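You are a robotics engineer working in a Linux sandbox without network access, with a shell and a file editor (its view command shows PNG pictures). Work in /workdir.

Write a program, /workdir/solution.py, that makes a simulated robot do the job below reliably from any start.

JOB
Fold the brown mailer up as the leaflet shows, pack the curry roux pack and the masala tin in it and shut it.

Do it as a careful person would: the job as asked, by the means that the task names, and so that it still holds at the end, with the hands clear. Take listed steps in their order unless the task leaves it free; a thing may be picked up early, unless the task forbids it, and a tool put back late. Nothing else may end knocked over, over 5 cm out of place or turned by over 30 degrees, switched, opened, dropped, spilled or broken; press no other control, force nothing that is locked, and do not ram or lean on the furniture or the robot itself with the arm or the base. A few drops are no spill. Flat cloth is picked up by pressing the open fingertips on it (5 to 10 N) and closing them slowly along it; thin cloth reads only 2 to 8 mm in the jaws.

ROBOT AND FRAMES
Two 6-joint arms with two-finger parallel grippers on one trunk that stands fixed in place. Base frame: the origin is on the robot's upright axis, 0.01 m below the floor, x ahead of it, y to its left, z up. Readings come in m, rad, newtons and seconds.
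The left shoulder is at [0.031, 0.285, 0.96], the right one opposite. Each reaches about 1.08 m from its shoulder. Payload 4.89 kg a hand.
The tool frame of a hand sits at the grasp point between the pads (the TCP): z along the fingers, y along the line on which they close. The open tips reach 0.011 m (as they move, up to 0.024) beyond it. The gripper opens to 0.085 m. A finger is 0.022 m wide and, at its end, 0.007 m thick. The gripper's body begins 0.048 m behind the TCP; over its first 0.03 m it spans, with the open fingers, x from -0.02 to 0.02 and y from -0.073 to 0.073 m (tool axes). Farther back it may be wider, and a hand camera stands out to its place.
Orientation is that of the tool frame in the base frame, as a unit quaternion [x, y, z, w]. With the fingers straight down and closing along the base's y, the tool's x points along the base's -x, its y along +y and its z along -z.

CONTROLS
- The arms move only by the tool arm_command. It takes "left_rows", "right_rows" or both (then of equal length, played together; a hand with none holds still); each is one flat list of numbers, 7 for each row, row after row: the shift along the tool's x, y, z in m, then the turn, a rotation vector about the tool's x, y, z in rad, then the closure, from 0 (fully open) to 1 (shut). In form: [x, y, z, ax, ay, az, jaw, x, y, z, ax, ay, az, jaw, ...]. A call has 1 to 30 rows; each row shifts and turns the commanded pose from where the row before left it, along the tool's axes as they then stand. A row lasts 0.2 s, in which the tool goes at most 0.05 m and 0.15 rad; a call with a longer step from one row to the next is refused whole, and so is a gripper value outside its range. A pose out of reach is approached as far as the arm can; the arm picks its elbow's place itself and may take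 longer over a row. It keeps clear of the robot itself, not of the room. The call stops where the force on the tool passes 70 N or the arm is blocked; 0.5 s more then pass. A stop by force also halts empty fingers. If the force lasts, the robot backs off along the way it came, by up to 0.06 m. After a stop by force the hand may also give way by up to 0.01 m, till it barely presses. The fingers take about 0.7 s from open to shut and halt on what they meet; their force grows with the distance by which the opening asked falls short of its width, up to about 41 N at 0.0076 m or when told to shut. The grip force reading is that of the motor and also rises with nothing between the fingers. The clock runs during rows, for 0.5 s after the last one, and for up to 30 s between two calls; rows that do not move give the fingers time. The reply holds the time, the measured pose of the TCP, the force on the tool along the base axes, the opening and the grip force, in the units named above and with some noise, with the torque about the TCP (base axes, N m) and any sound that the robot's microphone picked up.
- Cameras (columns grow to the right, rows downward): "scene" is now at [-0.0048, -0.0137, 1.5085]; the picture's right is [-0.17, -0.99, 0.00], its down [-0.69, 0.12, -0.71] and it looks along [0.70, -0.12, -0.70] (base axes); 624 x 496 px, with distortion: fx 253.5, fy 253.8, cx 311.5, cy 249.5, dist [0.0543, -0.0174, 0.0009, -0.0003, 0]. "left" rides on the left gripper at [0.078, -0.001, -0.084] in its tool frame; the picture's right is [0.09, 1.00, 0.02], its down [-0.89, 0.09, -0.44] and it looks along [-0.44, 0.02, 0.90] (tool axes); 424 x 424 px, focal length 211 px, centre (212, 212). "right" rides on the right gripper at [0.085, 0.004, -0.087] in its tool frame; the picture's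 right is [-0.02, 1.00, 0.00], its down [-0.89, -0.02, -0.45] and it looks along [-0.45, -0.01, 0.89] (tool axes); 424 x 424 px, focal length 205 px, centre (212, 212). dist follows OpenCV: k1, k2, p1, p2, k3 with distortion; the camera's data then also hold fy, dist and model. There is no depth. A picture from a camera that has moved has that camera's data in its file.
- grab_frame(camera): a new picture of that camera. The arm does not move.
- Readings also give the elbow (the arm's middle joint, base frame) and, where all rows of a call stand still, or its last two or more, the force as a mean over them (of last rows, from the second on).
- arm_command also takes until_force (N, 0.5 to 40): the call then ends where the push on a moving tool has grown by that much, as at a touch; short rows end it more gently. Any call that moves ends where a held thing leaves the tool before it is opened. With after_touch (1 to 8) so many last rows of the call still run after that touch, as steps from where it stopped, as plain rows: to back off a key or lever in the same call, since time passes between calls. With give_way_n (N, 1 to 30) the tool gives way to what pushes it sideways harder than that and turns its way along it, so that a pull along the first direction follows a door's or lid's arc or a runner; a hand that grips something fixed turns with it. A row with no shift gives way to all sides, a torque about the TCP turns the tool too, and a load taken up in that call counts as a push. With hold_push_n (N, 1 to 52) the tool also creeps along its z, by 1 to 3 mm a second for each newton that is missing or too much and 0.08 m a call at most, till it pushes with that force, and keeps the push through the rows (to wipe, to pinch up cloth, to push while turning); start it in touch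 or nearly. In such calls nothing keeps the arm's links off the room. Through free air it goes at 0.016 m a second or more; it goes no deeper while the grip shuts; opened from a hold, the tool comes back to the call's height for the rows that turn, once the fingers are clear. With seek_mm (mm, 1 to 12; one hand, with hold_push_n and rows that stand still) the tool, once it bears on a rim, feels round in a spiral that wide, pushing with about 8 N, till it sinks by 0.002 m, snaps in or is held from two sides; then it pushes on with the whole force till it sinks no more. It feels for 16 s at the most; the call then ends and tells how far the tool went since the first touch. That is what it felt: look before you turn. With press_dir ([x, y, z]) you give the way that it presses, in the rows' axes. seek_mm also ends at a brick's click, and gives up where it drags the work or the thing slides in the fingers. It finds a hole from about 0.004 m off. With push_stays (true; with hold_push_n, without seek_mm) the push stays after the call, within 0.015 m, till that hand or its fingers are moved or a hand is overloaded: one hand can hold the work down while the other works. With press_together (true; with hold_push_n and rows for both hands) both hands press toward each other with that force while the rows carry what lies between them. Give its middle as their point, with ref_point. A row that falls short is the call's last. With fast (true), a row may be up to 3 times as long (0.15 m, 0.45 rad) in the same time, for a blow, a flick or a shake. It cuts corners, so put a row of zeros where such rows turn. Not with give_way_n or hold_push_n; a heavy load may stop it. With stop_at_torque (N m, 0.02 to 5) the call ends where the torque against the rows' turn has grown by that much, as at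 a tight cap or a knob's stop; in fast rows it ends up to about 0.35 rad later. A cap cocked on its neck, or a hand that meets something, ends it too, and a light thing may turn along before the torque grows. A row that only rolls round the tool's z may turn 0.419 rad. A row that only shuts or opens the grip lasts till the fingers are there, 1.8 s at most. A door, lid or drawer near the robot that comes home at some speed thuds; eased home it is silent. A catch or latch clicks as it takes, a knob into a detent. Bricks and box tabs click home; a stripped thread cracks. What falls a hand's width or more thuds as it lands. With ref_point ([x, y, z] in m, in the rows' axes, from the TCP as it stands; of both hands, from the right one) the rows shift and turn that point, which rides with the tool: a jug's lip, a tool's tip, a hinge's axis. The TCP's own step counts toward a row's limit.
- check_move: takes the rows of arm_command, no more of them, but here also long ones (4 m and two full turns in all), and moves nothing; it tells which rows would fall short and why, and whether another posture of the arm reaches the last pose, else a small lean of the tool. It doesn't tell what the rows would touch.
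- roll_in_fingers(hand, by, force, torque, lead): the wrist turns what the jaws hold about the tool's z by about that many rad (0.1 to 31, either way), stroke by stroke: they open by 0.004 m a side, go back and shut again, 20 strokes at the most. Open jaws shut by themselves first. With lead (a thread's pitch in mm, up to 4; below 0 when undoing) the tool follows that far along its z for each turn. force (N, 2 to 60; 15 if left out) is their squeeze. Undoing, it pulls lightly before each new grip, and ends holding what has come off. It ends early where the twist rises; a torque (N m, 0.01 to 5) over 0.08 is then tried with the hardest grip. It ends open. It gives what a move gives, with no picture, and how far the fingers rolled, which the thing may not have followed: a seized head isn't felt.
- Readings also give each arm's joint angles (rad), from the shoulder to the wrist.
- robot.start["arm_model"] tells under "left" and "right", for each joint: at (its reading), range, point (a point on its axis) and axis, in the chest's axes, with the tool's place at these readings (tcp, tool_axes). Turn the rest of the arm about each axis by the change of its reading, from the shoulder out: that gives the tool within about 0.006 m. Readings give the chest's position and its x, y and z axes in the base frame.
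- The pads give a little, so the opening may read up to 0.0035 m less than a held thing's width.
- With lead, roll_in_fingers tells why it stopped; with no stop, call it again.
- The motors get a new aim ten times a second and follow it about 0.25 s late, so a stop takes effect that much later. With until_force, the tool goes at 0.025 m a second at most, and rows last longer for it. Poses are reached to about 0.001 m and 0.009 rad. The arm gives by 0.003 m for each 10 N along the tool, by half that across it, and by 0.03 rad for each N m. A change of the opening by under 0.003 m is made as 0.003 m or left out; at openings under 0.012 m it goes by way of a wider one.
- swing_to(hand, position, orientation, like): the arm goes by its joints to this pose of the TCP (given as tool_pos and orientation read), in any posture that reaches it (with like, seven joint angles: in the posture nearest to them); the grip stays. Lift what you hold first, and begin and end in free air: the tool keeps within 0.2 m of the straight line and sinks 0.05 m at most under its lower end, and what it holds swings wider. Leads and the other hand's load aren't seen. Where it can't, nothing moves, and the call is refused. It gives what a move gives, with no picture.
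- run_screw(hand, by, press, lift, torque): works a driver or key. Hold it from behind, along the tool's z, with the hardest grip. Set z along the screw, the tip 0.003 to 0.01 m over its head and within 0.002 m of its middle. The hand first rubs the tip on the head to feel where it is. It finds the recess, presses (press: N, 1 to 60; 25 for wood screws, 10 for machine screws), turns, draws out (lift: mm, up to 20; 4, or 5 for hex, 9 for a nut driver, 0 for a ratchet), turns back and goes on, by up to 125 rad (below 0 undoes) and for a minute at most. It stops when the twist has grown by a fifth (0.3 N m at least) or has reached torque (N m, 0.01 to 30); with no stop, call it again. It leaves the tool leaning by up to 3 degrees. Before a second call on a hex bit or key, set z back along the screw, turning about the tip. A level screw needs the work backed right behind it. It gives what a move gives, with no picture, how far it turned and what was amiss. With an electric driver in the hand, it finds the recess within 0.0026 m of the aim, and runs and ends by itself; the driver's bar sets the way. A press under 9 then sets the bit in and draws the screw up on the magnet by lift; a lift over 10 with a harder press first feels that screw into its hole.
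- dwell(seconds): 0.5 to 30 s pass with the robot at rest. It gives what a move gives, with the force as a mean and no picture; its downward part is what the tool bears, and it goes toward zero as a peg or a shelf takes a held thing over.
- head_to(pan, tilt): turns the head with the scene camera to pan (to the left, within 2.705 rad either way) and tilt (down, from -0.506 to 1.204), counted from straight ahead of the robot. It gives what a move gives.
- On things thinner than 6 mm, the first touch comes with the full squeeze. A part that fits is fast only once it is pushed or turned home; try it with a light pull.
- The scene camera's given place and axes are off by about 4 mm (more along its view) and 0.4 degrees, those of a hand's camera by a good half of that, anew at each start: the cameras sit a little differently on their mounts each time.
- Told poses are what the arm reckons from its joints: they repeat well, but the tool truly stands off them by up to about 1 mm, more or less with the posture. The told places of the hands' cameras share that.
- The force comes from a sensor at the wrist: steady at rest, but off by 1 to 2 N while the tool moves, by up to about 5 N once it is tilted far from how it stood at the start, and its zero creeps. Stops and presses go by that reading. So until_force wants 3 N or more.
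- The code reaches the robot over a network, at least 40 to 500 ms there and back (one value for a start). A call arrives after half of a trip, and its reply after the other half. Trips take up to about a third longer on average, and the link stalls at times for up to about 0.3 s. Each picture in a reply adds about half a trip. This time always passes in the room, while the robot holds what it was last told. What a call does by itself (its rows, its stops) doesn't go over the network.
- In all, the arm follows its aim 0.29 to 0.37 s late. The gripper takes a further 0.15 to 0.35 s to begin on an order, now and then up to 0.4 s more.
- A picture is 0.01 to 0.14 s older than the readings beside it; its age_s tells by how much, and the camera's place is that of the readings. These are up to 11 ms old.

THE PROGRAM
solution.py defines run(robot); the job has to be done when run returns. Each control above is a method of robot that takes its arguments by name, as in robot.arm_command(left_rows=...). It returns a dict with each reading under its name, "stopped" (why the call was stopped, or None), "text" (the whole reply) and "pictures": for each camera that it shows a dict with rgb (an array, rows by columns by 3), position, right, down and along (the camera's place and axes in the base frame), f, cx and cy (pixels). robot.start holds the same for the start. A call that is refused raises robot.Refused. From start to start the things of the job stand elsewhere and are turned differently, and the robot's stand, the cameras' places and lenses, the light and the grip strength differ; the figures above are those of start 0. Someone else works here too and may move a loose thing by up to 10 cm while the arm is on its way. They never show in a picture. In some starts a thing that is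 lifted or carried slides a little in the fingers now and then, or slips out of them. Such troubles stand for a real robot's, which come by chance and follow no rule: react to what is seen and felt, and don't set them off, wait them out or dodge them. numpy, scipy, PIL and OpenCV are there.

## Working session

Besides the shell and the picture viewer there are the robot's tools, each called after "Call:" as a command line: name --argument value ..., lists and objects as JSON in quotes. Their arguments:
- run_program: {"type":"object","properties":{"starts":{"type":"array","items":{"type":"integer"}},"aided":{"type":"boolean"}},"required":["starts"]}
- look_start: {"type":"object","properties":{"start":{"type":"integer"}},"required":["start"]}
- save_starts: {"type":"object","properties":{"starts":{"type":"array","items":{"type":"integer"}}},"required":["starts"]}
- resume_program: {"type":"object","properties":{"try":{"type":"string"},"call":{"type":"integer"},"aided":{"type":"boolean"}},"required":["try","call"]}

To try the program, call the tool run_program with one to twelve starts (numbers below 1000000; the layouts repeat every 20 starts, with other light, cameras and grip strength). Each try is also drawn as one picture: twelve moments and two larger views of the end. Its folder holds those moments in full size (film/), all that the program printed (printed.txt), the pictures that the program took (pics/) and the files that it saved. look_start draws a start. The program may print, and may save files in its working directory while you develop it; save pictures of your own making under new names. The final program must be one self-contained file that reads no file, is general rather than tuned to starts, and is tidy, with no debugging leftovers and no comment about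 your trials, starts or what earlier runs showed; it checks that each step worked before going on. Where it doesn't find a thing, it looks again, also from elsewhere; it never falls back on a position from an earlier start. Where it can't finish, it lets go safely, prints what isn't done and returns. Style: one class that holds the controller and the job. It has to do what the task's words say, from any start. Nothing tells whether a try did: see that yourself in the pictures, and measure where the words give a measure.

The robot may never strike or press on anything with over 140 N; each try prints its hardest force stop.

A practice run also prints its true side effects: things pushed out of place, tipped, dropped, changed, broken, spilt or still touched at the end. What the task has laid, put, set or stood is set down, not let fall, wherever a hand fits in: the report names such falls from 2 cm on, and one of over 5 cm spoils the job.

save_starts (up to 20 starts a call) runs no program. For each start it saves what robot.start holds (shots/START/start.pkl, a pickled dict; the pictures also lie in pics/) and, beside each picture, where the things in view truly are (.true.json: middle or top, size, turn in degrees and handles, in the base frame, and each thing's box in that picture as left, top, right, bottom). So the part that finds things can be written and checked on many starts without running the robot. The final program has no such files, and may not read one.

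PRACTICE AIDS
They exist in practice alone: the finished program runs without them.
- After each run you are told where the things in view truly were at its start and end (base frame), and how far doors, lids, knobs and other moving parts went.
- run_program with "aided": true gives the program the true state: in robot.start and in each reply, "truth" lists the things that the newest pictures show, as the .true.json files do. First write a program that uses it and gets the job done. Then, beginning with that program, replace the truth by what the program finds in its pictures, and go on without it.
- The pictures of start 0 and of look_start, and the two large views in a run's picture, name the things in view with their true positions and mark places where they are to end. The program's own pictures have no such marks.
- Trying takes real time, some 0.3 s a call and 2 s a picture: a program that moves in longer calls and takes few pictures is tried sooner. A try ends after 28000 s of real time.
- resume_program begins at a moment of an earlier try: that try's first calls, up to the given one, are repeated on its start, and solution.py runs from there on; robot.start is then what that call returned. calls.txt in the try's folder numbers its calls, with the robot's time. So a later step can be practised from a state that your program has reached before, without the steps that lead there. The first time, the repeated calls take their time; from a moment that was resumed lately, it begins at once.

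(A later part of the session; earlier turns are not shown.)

```bash
cd /workdir && cat dev/p_4pack.py dev/p_9tail.py dev/harness.py dev/build.py dev/sim.py
```

```text
    # --------------------------------------------------------------- packing

    def face_robot(self):
        """Turn the box round, so that its open front is toward the robot."""
        self.locate()
        goal = max(660, 70 - self.inset(0 * U)) * U
        self.carry((goal - self.origin) * (1, 1, 0), -heading(self.axes @ V), 0 * V)
        self.locate()

    def draw_in(self, hand, thing):
        """Drag a thing nearer under a fingertip."""
        way = unit((SHOULDER[hand] - thing.top) * (1, 1, 0))
        far = stretch(hand, thing.top) - REACH
        point, axes = self.local(thing.top + 4 * W, tool(way, (way, 12 + far / 4)))
        self.travel({hand: against(point, W, axes)}, CLEAR)
        self.press(hand, 12)
        self.go(hand, self.shifted(hand, (far + 60) * way @ self.axes), step=10, hold_push_n=12, push_stays=True,
                press_dir=(-self.aim[hand][1][2]).tolist())
        self.travel({hand: self.shifted(hand, 100 * W)})

    def pick(self, hand, name):
        """Take a thing off the table by its sides, and return it."""
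        for _ in range(6):
            thing = self.find(name, hand)
            if stretch(hand, thing.top) > REACH - 15:
                self.draw_in(hand, thing)
                continue
            easy = turn(W, -20 * SIDE[hand]) @ -U
            point, axes = self.local(thing.top - BITE * W, tool(thing.along * np.sign(thing.along @ easy) if name == PACK else easy))
            self.travel({hand: tips(point, axes, 80)}, CLEAR)
            self.go(hand, *[tips(point, axes, thing.width + extra) for extra in (12, 6, 2, -2, -5, -5, -5)])
            self.note("gripped", thing.width, self.opening(hand), self.state.get(hand + "_finger_force"))
            self.go(hand, self.shifted(hand, 60 * W), step=12)
            self.note("weight", self.feel(hand), self.opening(hand))
            return thing
        raise Trouble(f"the {name} could not be picked up")

    def pack(self, hand, name):
        out = self.out(hand)
        thing = self.pick(hand, name)
        if name == PACK:
            point, axes = 12 * W - 6 * V, tool(out, (-V, 3))
        else:
            point, axes = 25 * W, tool(-V)
        self.travel({hand: tips(point - 65 * axes[:, 2], axes, self.gap[hand]), OTHER[hand]: self.parked(OTHER[hand])}, CLEAR)
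        self.check("over box", (hand,))
        self.go(hand, tips(point, axes, self.gap[hand]), step=4, until_force=6)
        self.check("down", (hand,)); self.item(name, hand)
        self.go(hand, *[self.shifted(hand, 0, thing.width + extra) for extra in (0, 4, 8, 8, 8)])
        self.check("let go", (hand,)); self.item(name, hand)
        self.go(hand, self.shifted(hand, -90 * axes[:, 2]), step=15)
        self.check("packed", (hand,)); self.item(name, hand)

    # -------------------------------------------------------------- shutting

    def fold_wing(self, hand):
        out = self.out(hand)

        def behind(angle):
            axes = tool(out, (out, 50), (V, np.interp(angle, (0, 150), (0, -20))))
            return against(*swung(LID_HINGE + WING_U * out + 62 * W, out, -V, angle, 41), axes)

        self.hold_front(OTHER[hand], 22)
        point, axes, _ = behind(-20)
        self.travel({hand: (point + 50 * out, axes, 0)})
        self.go(hand, *map(behind, np.linspace(-20, 170, 25)))
        self.wait(10)
        self.check("wing over", (hand,))
        self.go(hand, *map(behind, np.linspace(170, 70, 9)))
        self.go(hand, self.shifted(hand, 50 * out))

    def hold_rim(self, hand):
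        """Bear down on a side wall's outer corner, clear of the lid."""
        out = self.out(hand)
        self.let_go()
        self.travel({hand: tips(89 * out + 70 * W, tool(out, (out, 18)), at=(-11, 0))})
        self.press(hand, 35)

    def on_tuck(self, lid, tuck, radius):
        """Point and normal of the tuck flap's outer face at these angles of the two creases."""
        return swung(LID_HINGE + LID * (W * cos(lid) - V * sin(lid)), W, -V, lid + tuck, radius)

    def crease_tuck(self, hand):
        out = self.out(hand)

        def grip(angle, gap=0.0, radius=24):
            point, normal = self.on_tuck(0, angle, radius)
            return (*tips(point - CARD / 2 * normal, tool(out, (-V, angle)))[:2], gap)

        self.travel({hand: grip(0, 55)}, CLEAR + 20)
        self.go(hand, grip(0, 25), grip(0), grip(0))
        self.go(hand, *map(grip, range(0, 106, 7)))
        self.wait(6)
        self.check("tuck over", (hand,))
        self.go(hand, *map(grip, range(105, 55, -8)), grip(57, 30), grip(57, 30), grip(57, 30, 75))
        self.check("tuck rest", (hand,))

    def on_lid(self, hand, angle):
        """The fingertips on the lid's outer face."""
        out = self.out(hand)
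        return against(*swung(LID_HINGE, W, -V, angle, 82), tool(out, (out, 10)))

    def crease_lid(self, hand):
        self.travel({hand: self.on_lid(hand, -10)}, CLEAR)
        self.go(hand, *[self.on_lid(hand, a) for a in range(-10, 86, 5)])
        self.wait(10)
        self.check("lid over", (hand,))
        self.go(hand, *[self.on_lid(hand, a) for a in range(85, 29, -11)])
        self.check("lid rest", (hand,))

    def tuck_in(self, hand):
        out = self.out(hand)

        def finger(lid, tuck, radius=30):
            return against(*self.on_tuck(lid, tuck, radius), tool(out, (-V, 15)))

        self.travel({hand: finger(35, 50)}, 190)
        for lid, tuck in ((50, 58), (60, 72), (58, 90), (52, 102), (52, 113), (64, 113), (70, 106)):
            self.go(hand, finger(lid, tuck), step=4)
            self.check(f"tuck {lid} {tuck}", (hand,))
        self.go(hand, self.shifted(hand, -15 * V), step=4)
        self.check("tuck left", (hand,))
        self.travel({hand: self.on_lid(hand, 50)}, 160)
        self.go(hand, *[self.on_lid(hand, a) for a in range(50, 91, 4)])
        self.press(hand, 15)
        self.wait(10)
        self.check("pressed", (hand,))
        self.travel({hand: self.shifted(hand, 80 * W)})
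        self.wait(3)
        self.check("shut", (hand,))

def run(robot):
    Packer(robot).run()

np.set_printoptions(precision=1, suppress=True, linewidth=200)
SHORT={'front wall':'F','back wall':'B','left front ear':'lfe','right front ear':'rfe','left back ear':'lbe','right back ear':'rbe','left outer wall':'LO','left wall top':'LT','left inner wall':'LI','right outer wall':'RO','right wall top':'RT','right inner wall':'RI','lid':'lid','left lid wing':'lw','right lid wing':'rw','tuck flap':'tuck'}
class Dev(Packer):
    quiet=False
    def __init__(s,robot):
        s.mock=type(robot).__name__=='Mock'; s.f=None if s.mock else open('log.txt','w'); s.n=0; s.seen={}
        if 'left_tool_pos' not in robot.start: robot.start.update(robot.dwell(seconds=.5))
        super().__init__(robot); s.az=20; s.el=30
    def note(s,*a):
        if not s.quiet: print('   ',*a,file=s.f,flush=True)
    def move(s,paths,**k):
        ok=super().move(paths,**k)
        extra=[l[:110] for l in s.state['text'].split('\n') if l and not l.startswith(('t:','left_','right_','chest','head','left joints','right joints','stops so far')) and 'as much as was asked' not in l]
        if extra: s.note('t',s.state['t'],'TEXT',extra)
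        return ok
    def truth(s,cams=('left','right')):
        T={}; s.last_pics={}
        for c in cams:
            got=s.robot.grab_frame(camera=c); s.last_pics.update(got['pictures'])
            for t in got.get('truth',[]): T[t['name'].replace('brown mailer ','')]=t
        return T
    def check(s,tag,cams=('left','right'),snap=True):
        T=s.T=s.truth(cams); m=T.get('brown mailer'); s.Tt=s.state['t']
        if s.quiet: s.robot.report(); return
        if not s.mock:
            import pickle; s.n+=1; tag=f'{s.n} {tag}'
            pickle.dump(dict(tag=tag,pics=s.last_pics,truth=T,state={k:v for k,v in s.state.items() if k not in('pictures','truth')},origin=s.origin,axes=s.axes),open(f'chk_{s.n:03d}.pkl','wb'))
        ch=' '.join(f"{v}={T[k]['now']:.0f}" for k,v in SHORT.items() if k in T and abs(T[k]['now']-s.seen.get(k,0))>.9)
        s.seen.update({k:T[k]['now'] for k in SHORT if k in T and abs(T[k]['now']-s.seen.get(k,0))>.9})
        print(f"[{s.state['t']}] {tag}:",ch,'|',*([(np.array(m['centre'])*1000-s.origin)@s.axes,'yaw',round(wrap(m['yaw']-heading(s.axes[:,0]))),'tilt',m['tilt']] if m else []),'Fl',s.force('left'),'Fr',s.force('right'),'gaps %.1f %.1f'%(s.opening('left'),s.opening('right')),file=s.f,flush=True)
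        if s.mock:
            print('       ',s.robot.report())
            if snap: s.robot.snap(tag,s.az,s.el)
    def true_locate(s,*a,**k):
        T=s.T if getattr(s,'Tt',None)==s.state['t'] else s.truth()
        if 'brown mailer' not in T: T.update(s.truth(('scene',)))
        P={'brown mailer':(0,0),'front wall':(0,-51.6),'back wall':(0,51.6),'left outer wall':(-93.2,0),'right outer wall':(93.2,0)}
        for n,sg in(('left',-1),('right',1)):
            if n+' outer wall' in T: P[n+' wall top']=((93.2+63*cos(T[n+' outer wall']['now']))*sg,0)
        P={k:v for k,v in P.items() if k in T}
        if len(P)<3:
            s.note('LITTLE TRUTH')
            if 'brown mailer' in T:
                m=T['brown mailer']; s.origin=vec(m['centre'][0]*1000,m['centre'][1]*1000,s.origin[2] or m['foot_top_z'][0]*1000); s.axes=turn(W,m['yaw'])
            return
        a=np.array([complex(*P[k]) for k in P]); b=np.array([complex(*T[k].get('pivot',T[k]['centre'])[:2])*1000 for k in P])
        z=np.sum((b-b.mean())*np.conj(a-a.mean())); z/=abs(z); c=b.mean()-z*a.mean()
        s.origin=np.array([c.real,c.imag,s.origin[2] or T['brown mailer']['foot_top_z'][0]*1000]); s.axes=turn(W,np.degrees(np.angle(z)))
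    def item(s,name,hand):
        p,R=s.local(*s.measured(hand)); t=s.T.get(name)
        s.note('tips',p+R[:,2]*reach(s.opening(hand)),*([name,(1000*np.array(t['centre'])-s.origin)@s.axes,wrap(t['yaw']-heading(s.axes[:,0]),180),t.get('tilt')] if t else []))
    def true_find(s,name,hand):
        t=s.truth((hand,)).get(name) or s.truth(('scene',))[name]
        return Thing(1000*(t['centre']+t['size'][2]/2*W),turn(W,t['yaw'])@U,1000*t['size'][1])
class Aided(Dev):
    locate=Dev.true_locate; find=Dev.true_find
    def setup(s):
        s.locate(); s.note('frame',s.origin,heading(s.axes[:,0]))
        E={753:((572,670),(622,-520)),781:((620,550),(640,-630)),859:((700,590),(680,-600)),882:((700,530),(605,-650))}
        a,b=[vec(*p,0) for p in E[min(E,key=lambda k:abs(k-s.origin[0]))]]; n=unit(np.cross(a-b,W)); s.edge=(a+(b-a)*a[1]/(a-b)[1],n)
        s.spot=s.edge[0]+90*n+0*V
    def resume(s,z=735.,**gaps):
        s.origin=z*W; s.locate(); s.flat=False; s.edge=(s.origin-125*U,U); s.spot=s.edge[0]+90*U; s.note('frame',s.origin,heading(s.axes[:,0]))
        for h in HANDS: s.gap[h]=gaps.get(h,0. if s.opening(h)<10 else s.gap[h])
"""build.py final | build.py Class 'code using s'"""
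import sys,glob
def parts(): return ''.join(open(f).read() for f in sorted(glob.glob('/workdir/dev/p_*.py')))
if __name__=='__main__':
    src=parts()
    if sys.argv[1]!='final':
        src+=open('/workdir/dev/harness.py').read()+f'\ndef run(robot):\n    s={sys.argv[1]}(robot)\n'+''.join('    '+l+'\n' for l in sys.argv[2].split('\n'))
    compile(src,'solution.py','exec'); open('/workdir/solution.py','w').write(src)
"""sim.py from_state to_state 'code' : rehearse in the mock"""
import sys,pickle,os; sys.path.insert(0,'/workdir/dev')
import build; from mock import Mock
exec(compile(build.parts()+open('/workdir/dev/harness.py').read(),'parts','exec'))
os.makedirs('/workdir/states',exist_ok=True)
r=eval(f'Mock({sys.argv[1][1:]})') if sys.argv[1][0]=='-' else pickle.load(open(f'/workdir/states/{sys.argv[1]}.pkl','rb'))
r.start.update(r.read()); r.shots=[]; s=Aided(r); s.locate(); s.edge=(1000*r.edge*U,U); s.spot=s.edge[0]
for h in HANDS: s.aim[h]=(r.aim[h][0]*1000,r.aim[h][1].as_matrix()); s.gap[h]=85*(1-r.aim[h][2])
s.pressing=set(r.stay)
try: exec(sys.argv[3])
finally: r.save()
if sys.argv[2]!='-': r.shots=[]; pickle.dump(r,open(f'/workdir/states/{sys.argv[2]}.pkl','wb'))
```

```bash
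cd /workdir && cat dev/mock.py
```

```text
"""Rough rehearsal model of my own (geometry measured from pictures)."""
import numpy as np, mujoco, cv2, pickle, collections
from scipy.spatial.transform import Rotation as Rot
HANDS=('left','right')
def mir(p,s): return [(s*a,b) for a,b in p]
def rect(a,b,c,d): return [(a,c),(b,c),(b,d),(a,d)]
PAN={'base':(None,None,None,rect(-93.2,93.2,-51.6,51.6),0)}
PAN['front wall']=('base',(0,-51.6),(-1,0),rect(-89.9,89.9,-114,-51.6),180)
PAN['back wall']=('base',(0,51.6),(1,0),rect(-89.9,89.9,51.6,114.6),180)
PAN['lid']=('back wall',(0,114.6),(1,0),rect(-82,82,114.6,214.2),164)
PAN['tuck flap']=('lid',(0,214.2),(1,0),[(-79,214.2),(79,214.2),(79,252),(73,265),(60,271),(-60,271),(-73,265),(-79,252)],158)
for n,s in(('left',-1),('right',1)):
    for w,t in(('front',-1),('back',1)):
        PAN[f'{n} {w} ear']=(w+' wall',(s*89.9,t*83.8),(0,-s),[(s*a,t*b) for a,b in[(89.9,55),(133,55),(137,59),(137,97),(112,111),(89.9,112.6)]],58)
    PAN[n+' outer wall']=('base',(s*93.2,0),(0,-s),mir(rect(93.2,156.2,-53.1,53.1),s),103)
    PAN[n+' wall top']=(n+' outer wall',(s*156.2,0),(0,-s),mir(rect(156.2,163,-49,49),s),98)
    PAN[n+' inner wall']=(n+' wall top',(s*163,0),(0,-s),mir([(163,-49),(224.2,-46),(224.2,46),(163,49)],s),98)
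    PAN[n+' lid wing']=('lid',(s*82,163),(0,-s),mir([(82,117),(92,118),(105,124),(120,138),(137,160),(137,189),(82,208)],s),91)
def rest_of(t): return np.sign(t)*np.interp(abs(t),[0,10,15,56,90,130,180],[0,0,2,26,46,68,95])
def yield_of(t): return np.interp(abs(t),[0,10,20,45,75,180],[0,.2,.29,.28,.17,.17])/180
def xml(c,yaw,mu,edge):
    f=lambda *a:' '.join(f'{x/1000:.5f}' for x in a)
    meshes=[]
    def mesh(n,pts): meshes.append(f'<mesh name="{n}" vertex="{f(*np.ravel(pts))}"/>'); return f'type="mesh" mesh="{n}"'
    def slab(k,poly):
        P=np.array(poly); lo,hi=P.min(0),P.max(0)
        if len(P)==4 and ((P==lo)|(P==hi)).all(): return f'type="box" pos="{f(*(lo+hi)/2,0)}" size="{f(*(hi-lo)/2,1.5)}"'
        return mesh(k,[(a,b,z) for a,b in poly for z in(-1.5,1.5)])
    def body(n):
        par,piv,ax,poly,L=PAN[n]
        s=f'<body name="{n}" '+(f'pos="{c[0]} {c[1]} {c[2]+.0015}" euler="0 0 {yaw}"><freejoint/>' if not par else f'><joint name="{n}" pos="{f(*piv,0)}" axis="{ax[0]} {ax[1]} 0" damping="0.004" armature="0.00005" stiffness="1" range="-90 178"/>')
        polys={n:poly}
        if not par: polys={n:rect(-84.4,84.4,-51.6,51.6),**{f'base{a}{b}':mir(rect(84.4,93.2,b*10.5,b*51.6),a) for a in(1,-1) for b in(1,-1)}}
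        if 'inner' in n: polys[n+' tab']=mir(rect(222,227.5,-9,9),np.sign(piv[0]))
        for k,poly in polys.items(): s+=f'<geom name="{k}" {slab(k,poly)} density="600" friction="0.35" rgba=".75 .57 .36 1"/>'
        if 'inner' in n: s+=f'<site name="{n}" pos="{f(np.sign(piv[0])*225.8,0,0)}"/>'
        if not par: s+='<site name="left" pos="-.0864 0 0"/><site name="right" pos=".0864 0 0"/>'
        return s+''.join(body(k) for k in PAN if PAN[k][0]==n)+'</body>'
    def grip(h,bit):
        cc=f'contype="{bit}" conaffinity="{7-bit}" friction="{mu}" rgba=".3 .3 .33 1"'
        s=f'<body name="{h}" gravcomp="1"><inertial pos="0 0 0" mass="1" diaginertia=".005 .005 .005"/>'+''.join(f'<joint name="{h}{i}" type="slide" axis="{a}" stiffness="3000" damping="110"/>' for i,a in enumerate(('1 0 0','0 1 0','0 0 1')))
        s+=f'<joint name="{h}r" type="ball" stiffness="60" damping="1.1"/><geom name="{h} body" type="cylinder" fromto="0 0 -.09 0 0 -.185" size=".0385" {cc}/><geom name="{h} wrist" type="cylinder" fromto="0 0 -.185 0 0 -.3" size=".048" {cc}/>'
        s+=f'<geom name="{h} palm" {mesh(h+"palm",[(a*x,b*y,z) for x,y,z in((20,30,-60),(21,42,-78),(32,42,-95)) for a in(1,-1) for b in(1,-1)])} {cc}/>'
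        s+=f'<geom name="{h} camera" type="box" pos=".087 0 -.094" euler="0 -26 0" size=".021 .021 .012" {cc}/><geom name="{h} bracket" type="capsule" fromto=".085 0 -.105 .035 0 -.14" size=".007" {cc}/>'
        for g in(1,-1):
            n=f'{h} {"+" if g>0 else "-"}'; I='<inertial pos="0 0 0" mass=".02" diaginertia=".0005 .0005 .0005"/>'
            s+=f'<body pos="{f(0,g*13.2,-77.5)}" gravcomp="1">{I}<joint name="{n}a" axis="{g} 0 0" damping=".2" armature=".005"/><geom name="{n}link" {mesh(n+"l",[(x,g*(y+e*4.6),z-e*3.9) for x in(-18,18) for y,z in((0,0),(40,48)) for e in(1,-1)])} {cc}/>'
            s+=f'<body pos="{f(0,g*37,44)}" gravcomp="1">{I}<joint name="{n}b" axis="{-g} 0 0" armature=".005"/><geom name="{n}pad" {mesh(n+"p",[(x,g*y,z) for x in(-11,11) for y,z in((-7.7,7),(-7.7,44.2),(-1.4,44.2),(1.5,25),(3,7))])} {cc}/>'
            s+=f'<geom name="{n}face" type="box" pos="{f(0,-g*5.8,25.5)}" size="{f(10.9,2,18.5)}" {cc}/><geom name="{n}follower" {mesh(n+"f",[(x,g*y,z) for x in(-13,13) for y,z in((-6,-3),(-7,7),(6,8),(23,-2),(22,-11))])} {cc}/></body></body>'
            s+=f'<body pos="{f(0,g*30.6,-83.5)}" gravcomp="1">{I}<joint name="{n}c" axis="{g} 0 0" armature=".001"/><geom name="{n}coupler" {mesh(n+"c",[(x,g*y,z) for x in(-13,13) for y,z in((26,-8),(36,-9),(43,46),(32,47))])} {cc}/></body>'
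        return s+'</body>'
    w=body('base')+grip('left',2)+grip('right',4)
    w+=f'<body name="curry roux pack" pos=".98 .39 {c[2]+.009}" euler="0 0 70"><freejoint/><geom name="pack" type="box" size=".06 .028 .009" mass=".2" friction=".35" rgba=".8 .1 .1 1"/></body><body name="masala tin" pos=".92 -.35 {c[2]+.009}"><freejoint/><geom name="tin" type="cylinder" size=".028 .009" mass=".1" friction=".35" rgba=".1 .6 .1 1"/></body>'
    eq=''.join(f'<joint joint1="{h} {k}" joint2="{h} +a" solref=".004 1" solimp=".99 .999 .001"/>' for h in HANDS for k in('+b','+c','-a','-b','-c'))
    eq+=''.join(f'<connect name="{h}" site1="{h}" site2="{h} inner wall" active="false" solref=".01 1"/>' for h in HANDS)
    act=''.join(f'<position joint="{h} +a" kp="70" forcerange="-4.6 4.6"/>' for h in HANDS)
    return f'<mujoco><option gravity="0 0 -2.8" timestep=".002" integrator="implicitfast" cone="elliptic" impratio="100"><flag multiccd="enable"/></option><default><geom solref=".005 1" solimp=".98 .998 .0005"/></default><asset>{"".join(meshes)}</asset><worldbody><geom name="table" type="box" pos="{edge+.35} 0 {c[2]-.01}" size=".35 .7 .01" friction=".35" rgba=".5 .55 .58 1"/>{w}</worldbody><equality>{eq}</equality><actuator>{act}</actuator></mujoco>'
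class Arm:
    def __init__(s,m):
        i=[0,1,3,4,5,6]; s.q0=np.array(m['at'])[i]; s.q=s.q0.copy(); s.P=np.array(m['point'])[i]+[0,0,.96]; s.X=np.array(m['axis'])[i]; s.lim=np.array(m['range'])[i]
        s.t=np.array(m['tcp'])+[0,0,.96]; s.T=np.array(m['tool_axes']).T
    def fk(s,q):
        R=np.eye(3); t=np.zeros(3); P=[];X=[]
        for p,x,r in zip(s.P,s.X,Rot.from_rotvec(s.X*(q-s.q0)[:,None]).as_matrix()):
            P.append(R@p+t); X.append(R@x); t=t+R@(p-r@p); R=R@r
        return R@s.t+t,R@s.T,np.array(P),np.array(X)
    def ik(s,p,R):
        for _ in range(12):
            t,T,P,X=s.fk(s.q); e=np.r_[p-t,.3*Rot.from_matrix(R@T.T).as_rotvec()]
            if np.linalg.norm(e)<3e-4: break
            J=np.r_[np.cross(X,t-P).T,.3*X.T]; s.q=np.clip(s.q+np.clip(np.linalg.solve(J.T@J+1e-4*np.eye(6),J.T@e),-.2,.2),s.lim[:,0],s.lim[:,1])
        z=T[:,2]; w3=t-z*.242
        s.pts=np.r_[[t-z*d for d in(.11,.15,.2,.24,.27)],np.linspace(w3,P[4]+(P[4]-w3)*.3,5),np.linspace(P[4],P[3],4)]
        s.links=np.r_[np.linspace(w3,P[4],8),np.linspace(P[4],P[3],8),np.linspace(P[3],P[2],12)]
        return np.linalg.norm(e)
class Mock:
    class Refused(Exception): pass
    def __init__(s,c=(.80,0,.741),yaw=90,mu=.7,stiff=1.,keep=1.,verbose=True,edge=None):
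        s.edge=edge or c[0]-.115; s.m=mujoco.MjModel.from_xml_string(xml(c,yaw,mu,s.edge)); s.d=mujoco.MjData(s.m); s.z=c[2]; s.stiff=stiff; s.keep=keep; s.verbose=verbose
        st=pickle.load(open('/workdir/shots/7/start.pkl','rb')); s.arm={h:Arm(st['arm_model'][h]) for h in HANDS}
        s.aim={h:[np.array(st[h+'_tool_pos']),Rot.from_quat(st[h+'_orientation']),0.] for h in HANDS}; s.jaw={h:0. for h in HANDS}
        s.adr={h:s.m.joint(h+'0').qposadr[0] for h in HANDS}; s.names=[n for n in PAN if n!='base']
        s.j=np.array([s.m.joint(n).id for n in s.names]); s.qa=s.m.jnt_qposadr[s.j]; s.L=np.array([PAN[n][4] for n in s.names]); s.top=np.full(16,10.); s.set=np.zeros(16); s.dt=.02
        s.stay=set(); s.touch=collections.defaultdict(float); s.warn={}; s.shots=[]; s.sound=''
        for h in HANDS: s.put(h,*s.aim[h][:2]); s.d.qpos[s.adr[h]:s.adr[h]+7]=s.m.qpos_spring[s.adr[h]:s.adr[h]+7]
        s.gn=[s.m.geom(i).name for i in range(s.m.ngeom)]; s.own={h:s.m.body_rootid==s.m.body(h).id for h in HANDS}
        mujoco.mj_forward(s.m,s.d); s.tick(); s.start=s.read(); s.start['arm_model']=st['arm_model']
    def put(s,h,p,R): s.m.qpos_spring[s.adr[h]:s.adr[h]+7]=np.r_[p,np.roll(R.as_quat(),1)]
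    def force(s,h):
        mujoco.mj_rnePostConstraint(s.m,s.d); return s.d.cfrc_ext[s.own[h],3:].sum(0)
    def tick(s):
        s.top=np.maximum(s.top,np.degrees(s.d.qpos[s.qa])); s.set=r=np.maximum(rest_of(s.top)*s.keep,s.set+np.maximum(0,.6*s.keep*np.degrees(s.d.qpos[s.qa])-s.set)*s.dt/6)
        s.m.qpos_spring[s.qa]=np.radians(r); s.m.jnt_stiffness[s.j]=s.stiff*yield_of(s.top)*s.L/np.radians(s.top-rest_of(s.top))
        for i,h in enumerate(HANDS):
            s.jaw[h]+=np.clip(s.aim[h][2]-s.jaw[h],-.028,.028); g=85*(1-s.jaw[h])-(5 if s.jaw[h]>.995 and s.gap(h)>.001 else 0)
            s.d.ctrl[i]=np.arcsin(37/57.5)-np.arcsin((37-(85-g)/2)/57.5)
            e=s.m.equality(h).id
            if not s.d.eq_active[e] and np.linalg.norm(s.d.site(h).xpos-s.d.site(h+' inner wall').xpos)<.0012: s.d.eq_active[e]=1; s.sound='click'; s.warn[h+' CLICK']=1
        mujoco.mj_step(s.m,s.d,10)
    def note(s):
        f=np.zeros(6); now=collections.defaultdict(float)
        for i,(a,b) in enumerate(s.d.contact.geom):
            a,b=sorted((a,b))
            if a==0 and (s.gn[b] in PAN or 'base' in s.gn[b] or s.gn[b] in('pack','tin')): continue
            mujoco.mj_contactForce(s.m,s.d,i,f); now[s.gn[b]+'|'+s.gn[a]]+=f[0]
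        for k,v in now.items(): s.touch[k]=max(s.touch[k],v)
    def gap(s,h): return (85-2*(37-57.5*np.sin(np.arcsin(37/57.5)-s.d.joint(h+' +a').qpos[0])))/1000
    def read(s,stopped=None):
        r={'stopped':stopped,'t':round(s.d.time,1),'text':s.sound}; s.sound=''
        for h in HANDS:
            q=s.d.qpos[s.adr[h]:s.adr[h]+7]; r[h+'_tool_pos']=q[:3].copy(); r[h+'_orientation']=np.roll(q[3:],-1); r[h+'_contact_force']=s.force(h); r[h+'_opening']=max(0,s.gap(h)); r[h+'_joint angles']=np.insert(s.arm[h].q,2,0)
        return r
    def arm_command(s,left_rows=None,right_rows=None,until_force=None,hold_push_n=None,push_stays=False,press_dir=(0,0,1)):
        rows={h:np.reshape(r,(-1,7)) for h,r in(('left',left_rows),('right',right_rows)) if r is not None}; F0={h:s.force(h) for h in rows}; stop=None
        s.stay-=set(rows)
        for k in range(len(next(iter(rows.values())))):
            a0={h:list(s.aim[h]) for h in rows}; n=10
            for h in rows:
                r=rows[h][k]; assert np.linalg.norm(r[:3])<=.0501 and (np.linalg.norm(r[3:6])<=.1501 or np.linalg.norm(r[3:5])<1e-6)
                if until_force: n=max(n,int(np.linalg.norm(r[:3])/.025/.02))
                if not r[:6].any(): n=max(n,int(abs(r[6]-s.jaw[h])/.028)+2)
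            for i in range(1,n+1):
                for h in rows:
                    r=rows[h][k]
                    if hold_push_n:
                        d=a0[h][1].apply(press_dir); a0[h][0]=a0[h][0]+d*np.clip((hold_push_n+s.force(h)@d)*.0015,-.025,.025)*.02
                    s.aim[h]=[a0[h][0]+a0[h][1].apply(r[:3])*i/n,a0[h][1]*Rot.from_rotvec(r[3:6]*i/n),r[6]]; s.put(h,*s.aim[h][:2])
                s.tick()
                if until_force and any(np.linalg.norm(s.force(h)-F0[h])>until_force for h in rows): stop='force'; break
            s.note()
            for h in HANDS:
                if h in rows or not hasattr(s.arm[h],'pts'):
                    e=s.arm[h].ik(s.aim[h][0],s.aim[h][1].as_matrix())
                    if e>.001: s.warn[h+' UNREACHED']=max(s.warn.get(h+' UNREACHED',0),round(e*1000)); s.warn[h+' q']=s.arm[h].q.round(2).tolist()
                    lo=round((s.arm[h].pts[:,2].min()-s.z)*1000)
                    if lo<70: s.warn[h+' LOW']=min(s.warn.get(h+' LOW',99),lo)
            dist=round(1000*np.linalg.norm(s.arm['left'].pts[:,None]-s.arm['right'].pts,axis=2).min()); s.warn['arms']=min(s.warn.get('arms',999),dist)
            b=s.d.body('tuck flap'); E=np.array([(u,v,0) for u,v in[(a,271) for a in range(-60,61,20)]+[(73,265),(-73,265),(79,252),(-79,252),(79,225),(-79,225)]])/1000@b.xmat.reshape(3,3).T+b.xpos
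            g=round(1000*min(np.linalg.norm(s.arm[h].links[:,None]-E,axis=2).min() for h in HANDS)-36)
            if g<25: s.warn['lidgap']=min(s.warn.get('lidgap',99),g)
            if stop: break
        if stop:
            for h in rows: s.aim[h][0]=s.d.qpos[s.adr[h]:s.adr[h]+3].copy(); s.put(h,*s.aim[h][:2])
        if push_stays: s.stay|=set(rows)
        for _ in range(12): s.tick()
        s.note(); return s.read(stop)
    def preset(s,tops):
        for n,t in tops.items():
            i=s.names.index(n); s.top[i]=t; s.set[i]=.595*t*s.keep; s.d.qpos[s.qa[i]]=np.radians(s.set[i])
        for _ in range(20): s.tick()
    def dwell(s,seconds):
        s.dt=seconds/25
        for _ in range(25): s.tick()
        s.dt=.02; return s.read()
    def grab_frame(s,camera):
        b=s.d.body('base'); R=b.xmat.reshape(3,3)
        T=[{'name':'brown mailer','centre':b.xpos.tolist(),'yaw':np.degrees(np.arctan2(R[1,0],R[0,0])),'tilt':round(np.degrees(np.arccos(min(1,R[2,2])))),'foot_top_z':[s.z,0]}]
        T+=[{'name':'brown mailer '+n,'centre':s.d.geom(n).xpos.tolist(),'pivot':s.d.xanchor[j].tolist(),'now':np.degrees(s.d.qpos[a])} for n,j,a in zip(s.names,s.j,s.qa)]
        T+=[{'name':n,'centre':s.d.body(n).xpos.tolist(),'size':z,'yaw':np.degrees(np.arctan2(s.d.body(n).xmat[3],s.d.body(n).xmat[0]))} for n,z in(('curry roux pack',(.12,.056,.018)),('masala tin',(.056,.056,.018)))]
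        return {'truth':T,'pictures':{}}
    def report(s):
        sh=lambda k:k.replace('left ','l').replace('right ','r').replace('front ','F').replace('back ','B').replace(' wall','')
        t=' '.join(f'{sh(k)}:{v:.0f}' for k,v in sorted(s.touch.items()) if v>.3)+f' {s.warn}'; s.touch.clear(); s.warn={}; return t
    def snap(s,tag='',az=-150,el=30,size=(400,300),span=.55):
        c=s.d.body('base').xpos+[0,0,.07]; a,e=np.radians([az,el]); n=np.array([np.cos(a)*np.cos(e),np.sin(a)*np.cos(e),np.sin(e)]); r=np.array([-np.sin(a),np.cos(a),0]); u=np.cross(n,r)
        from scipy.spatial import ConvexHull
        w,h=size; k=w/span; X,Y=np.meshgrid(np.arange(w),np.arange(h)); Z=np.full((h,w),-1e9); g=np.zeros((h,w),int); im=np.full((h,w,3),150,np.uint8); M=np.c_[r,-u,n]
        for i in range(1,s.m.ngeom):
            t=s.m.geom_type[i]; z=s.m.geom_size[i]
            if t==7: j=s.m.geom_dataid[i]; P=s.m.mesh_vert[s.m.mesh_vertadr[j]:][:s.m.mesh_vertnum[j]]
            elif t==6: P=np.array([(a,b,e) for a in(1,-1) for b in(1,-1) for e in(1,-1)])*z
            else: P=np.array([(z[0]*np.cos(a),z[0]*np.sin(a),e*z[1]) for a in np.arange(12)*np.pi/6 for e in(1,-1)])
            P=(P@s.d.geom_xmat[i].reshape(3,3).T+s.d.geom_xpos[i]-c)@M*k+[w/2,h/2,0]; H=ConvexHull(P)
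            for f,q in zip(H.simplices,H.equations):
                if q[2]<.02: continue
                m=np.zeros((h,w),np.uint8); cv2.fillConvexPoly(m,np.round(P[f,:2]*16).astype(np.int32),1,8,4); yy,xx=np.nonzero(m)
                d=np.clip(-(q[0]*xx+q[1]*yy+q[3])/q[2],P[f,2].min(),P[f,2].max()); ok=d>Z[yy,xx]; yy,xx=yy[ok],xx[ok]; Z[yy,xx]=d[ok]; g[yy,xx]=i
                im[yy,xx]=(s.m.geom_rgba[i,2::-1]*(.7+.55*abs(M@q[:3]@[-.45,-.3,.84]))*255).clip(0,255)
        im[(g!=np.roll(g,1,0))|(g!=np.roll(g,1,1))]//=2; cv2.putText(im,tag,(3,14),0,.45,(0,255,255)); s.shots.append(im)
    def save(s,cols=4):
        if s.shots:
            ims=s.shots+[0*s.shots[0]]*(-len(s.shots)%cols); cv2.imwrite('/workdir/pics/m.png',np.vstack([np.hstack(ims[k:k+cols]) for k in range(0,len(ims),cols)]))
if __name__=='__main__':
    import time
    r=Mock(); t=time.time(); print(r.arm_command(left_rows=[-.005,-.012,.006,0,0,0,1]*30,right_rows=[-.003,.003,.006,0,0,0,0]*30)); print(time.time()-t,r.report()); r.snap(); r.snap(az=180,el=5); r.save(2)
```

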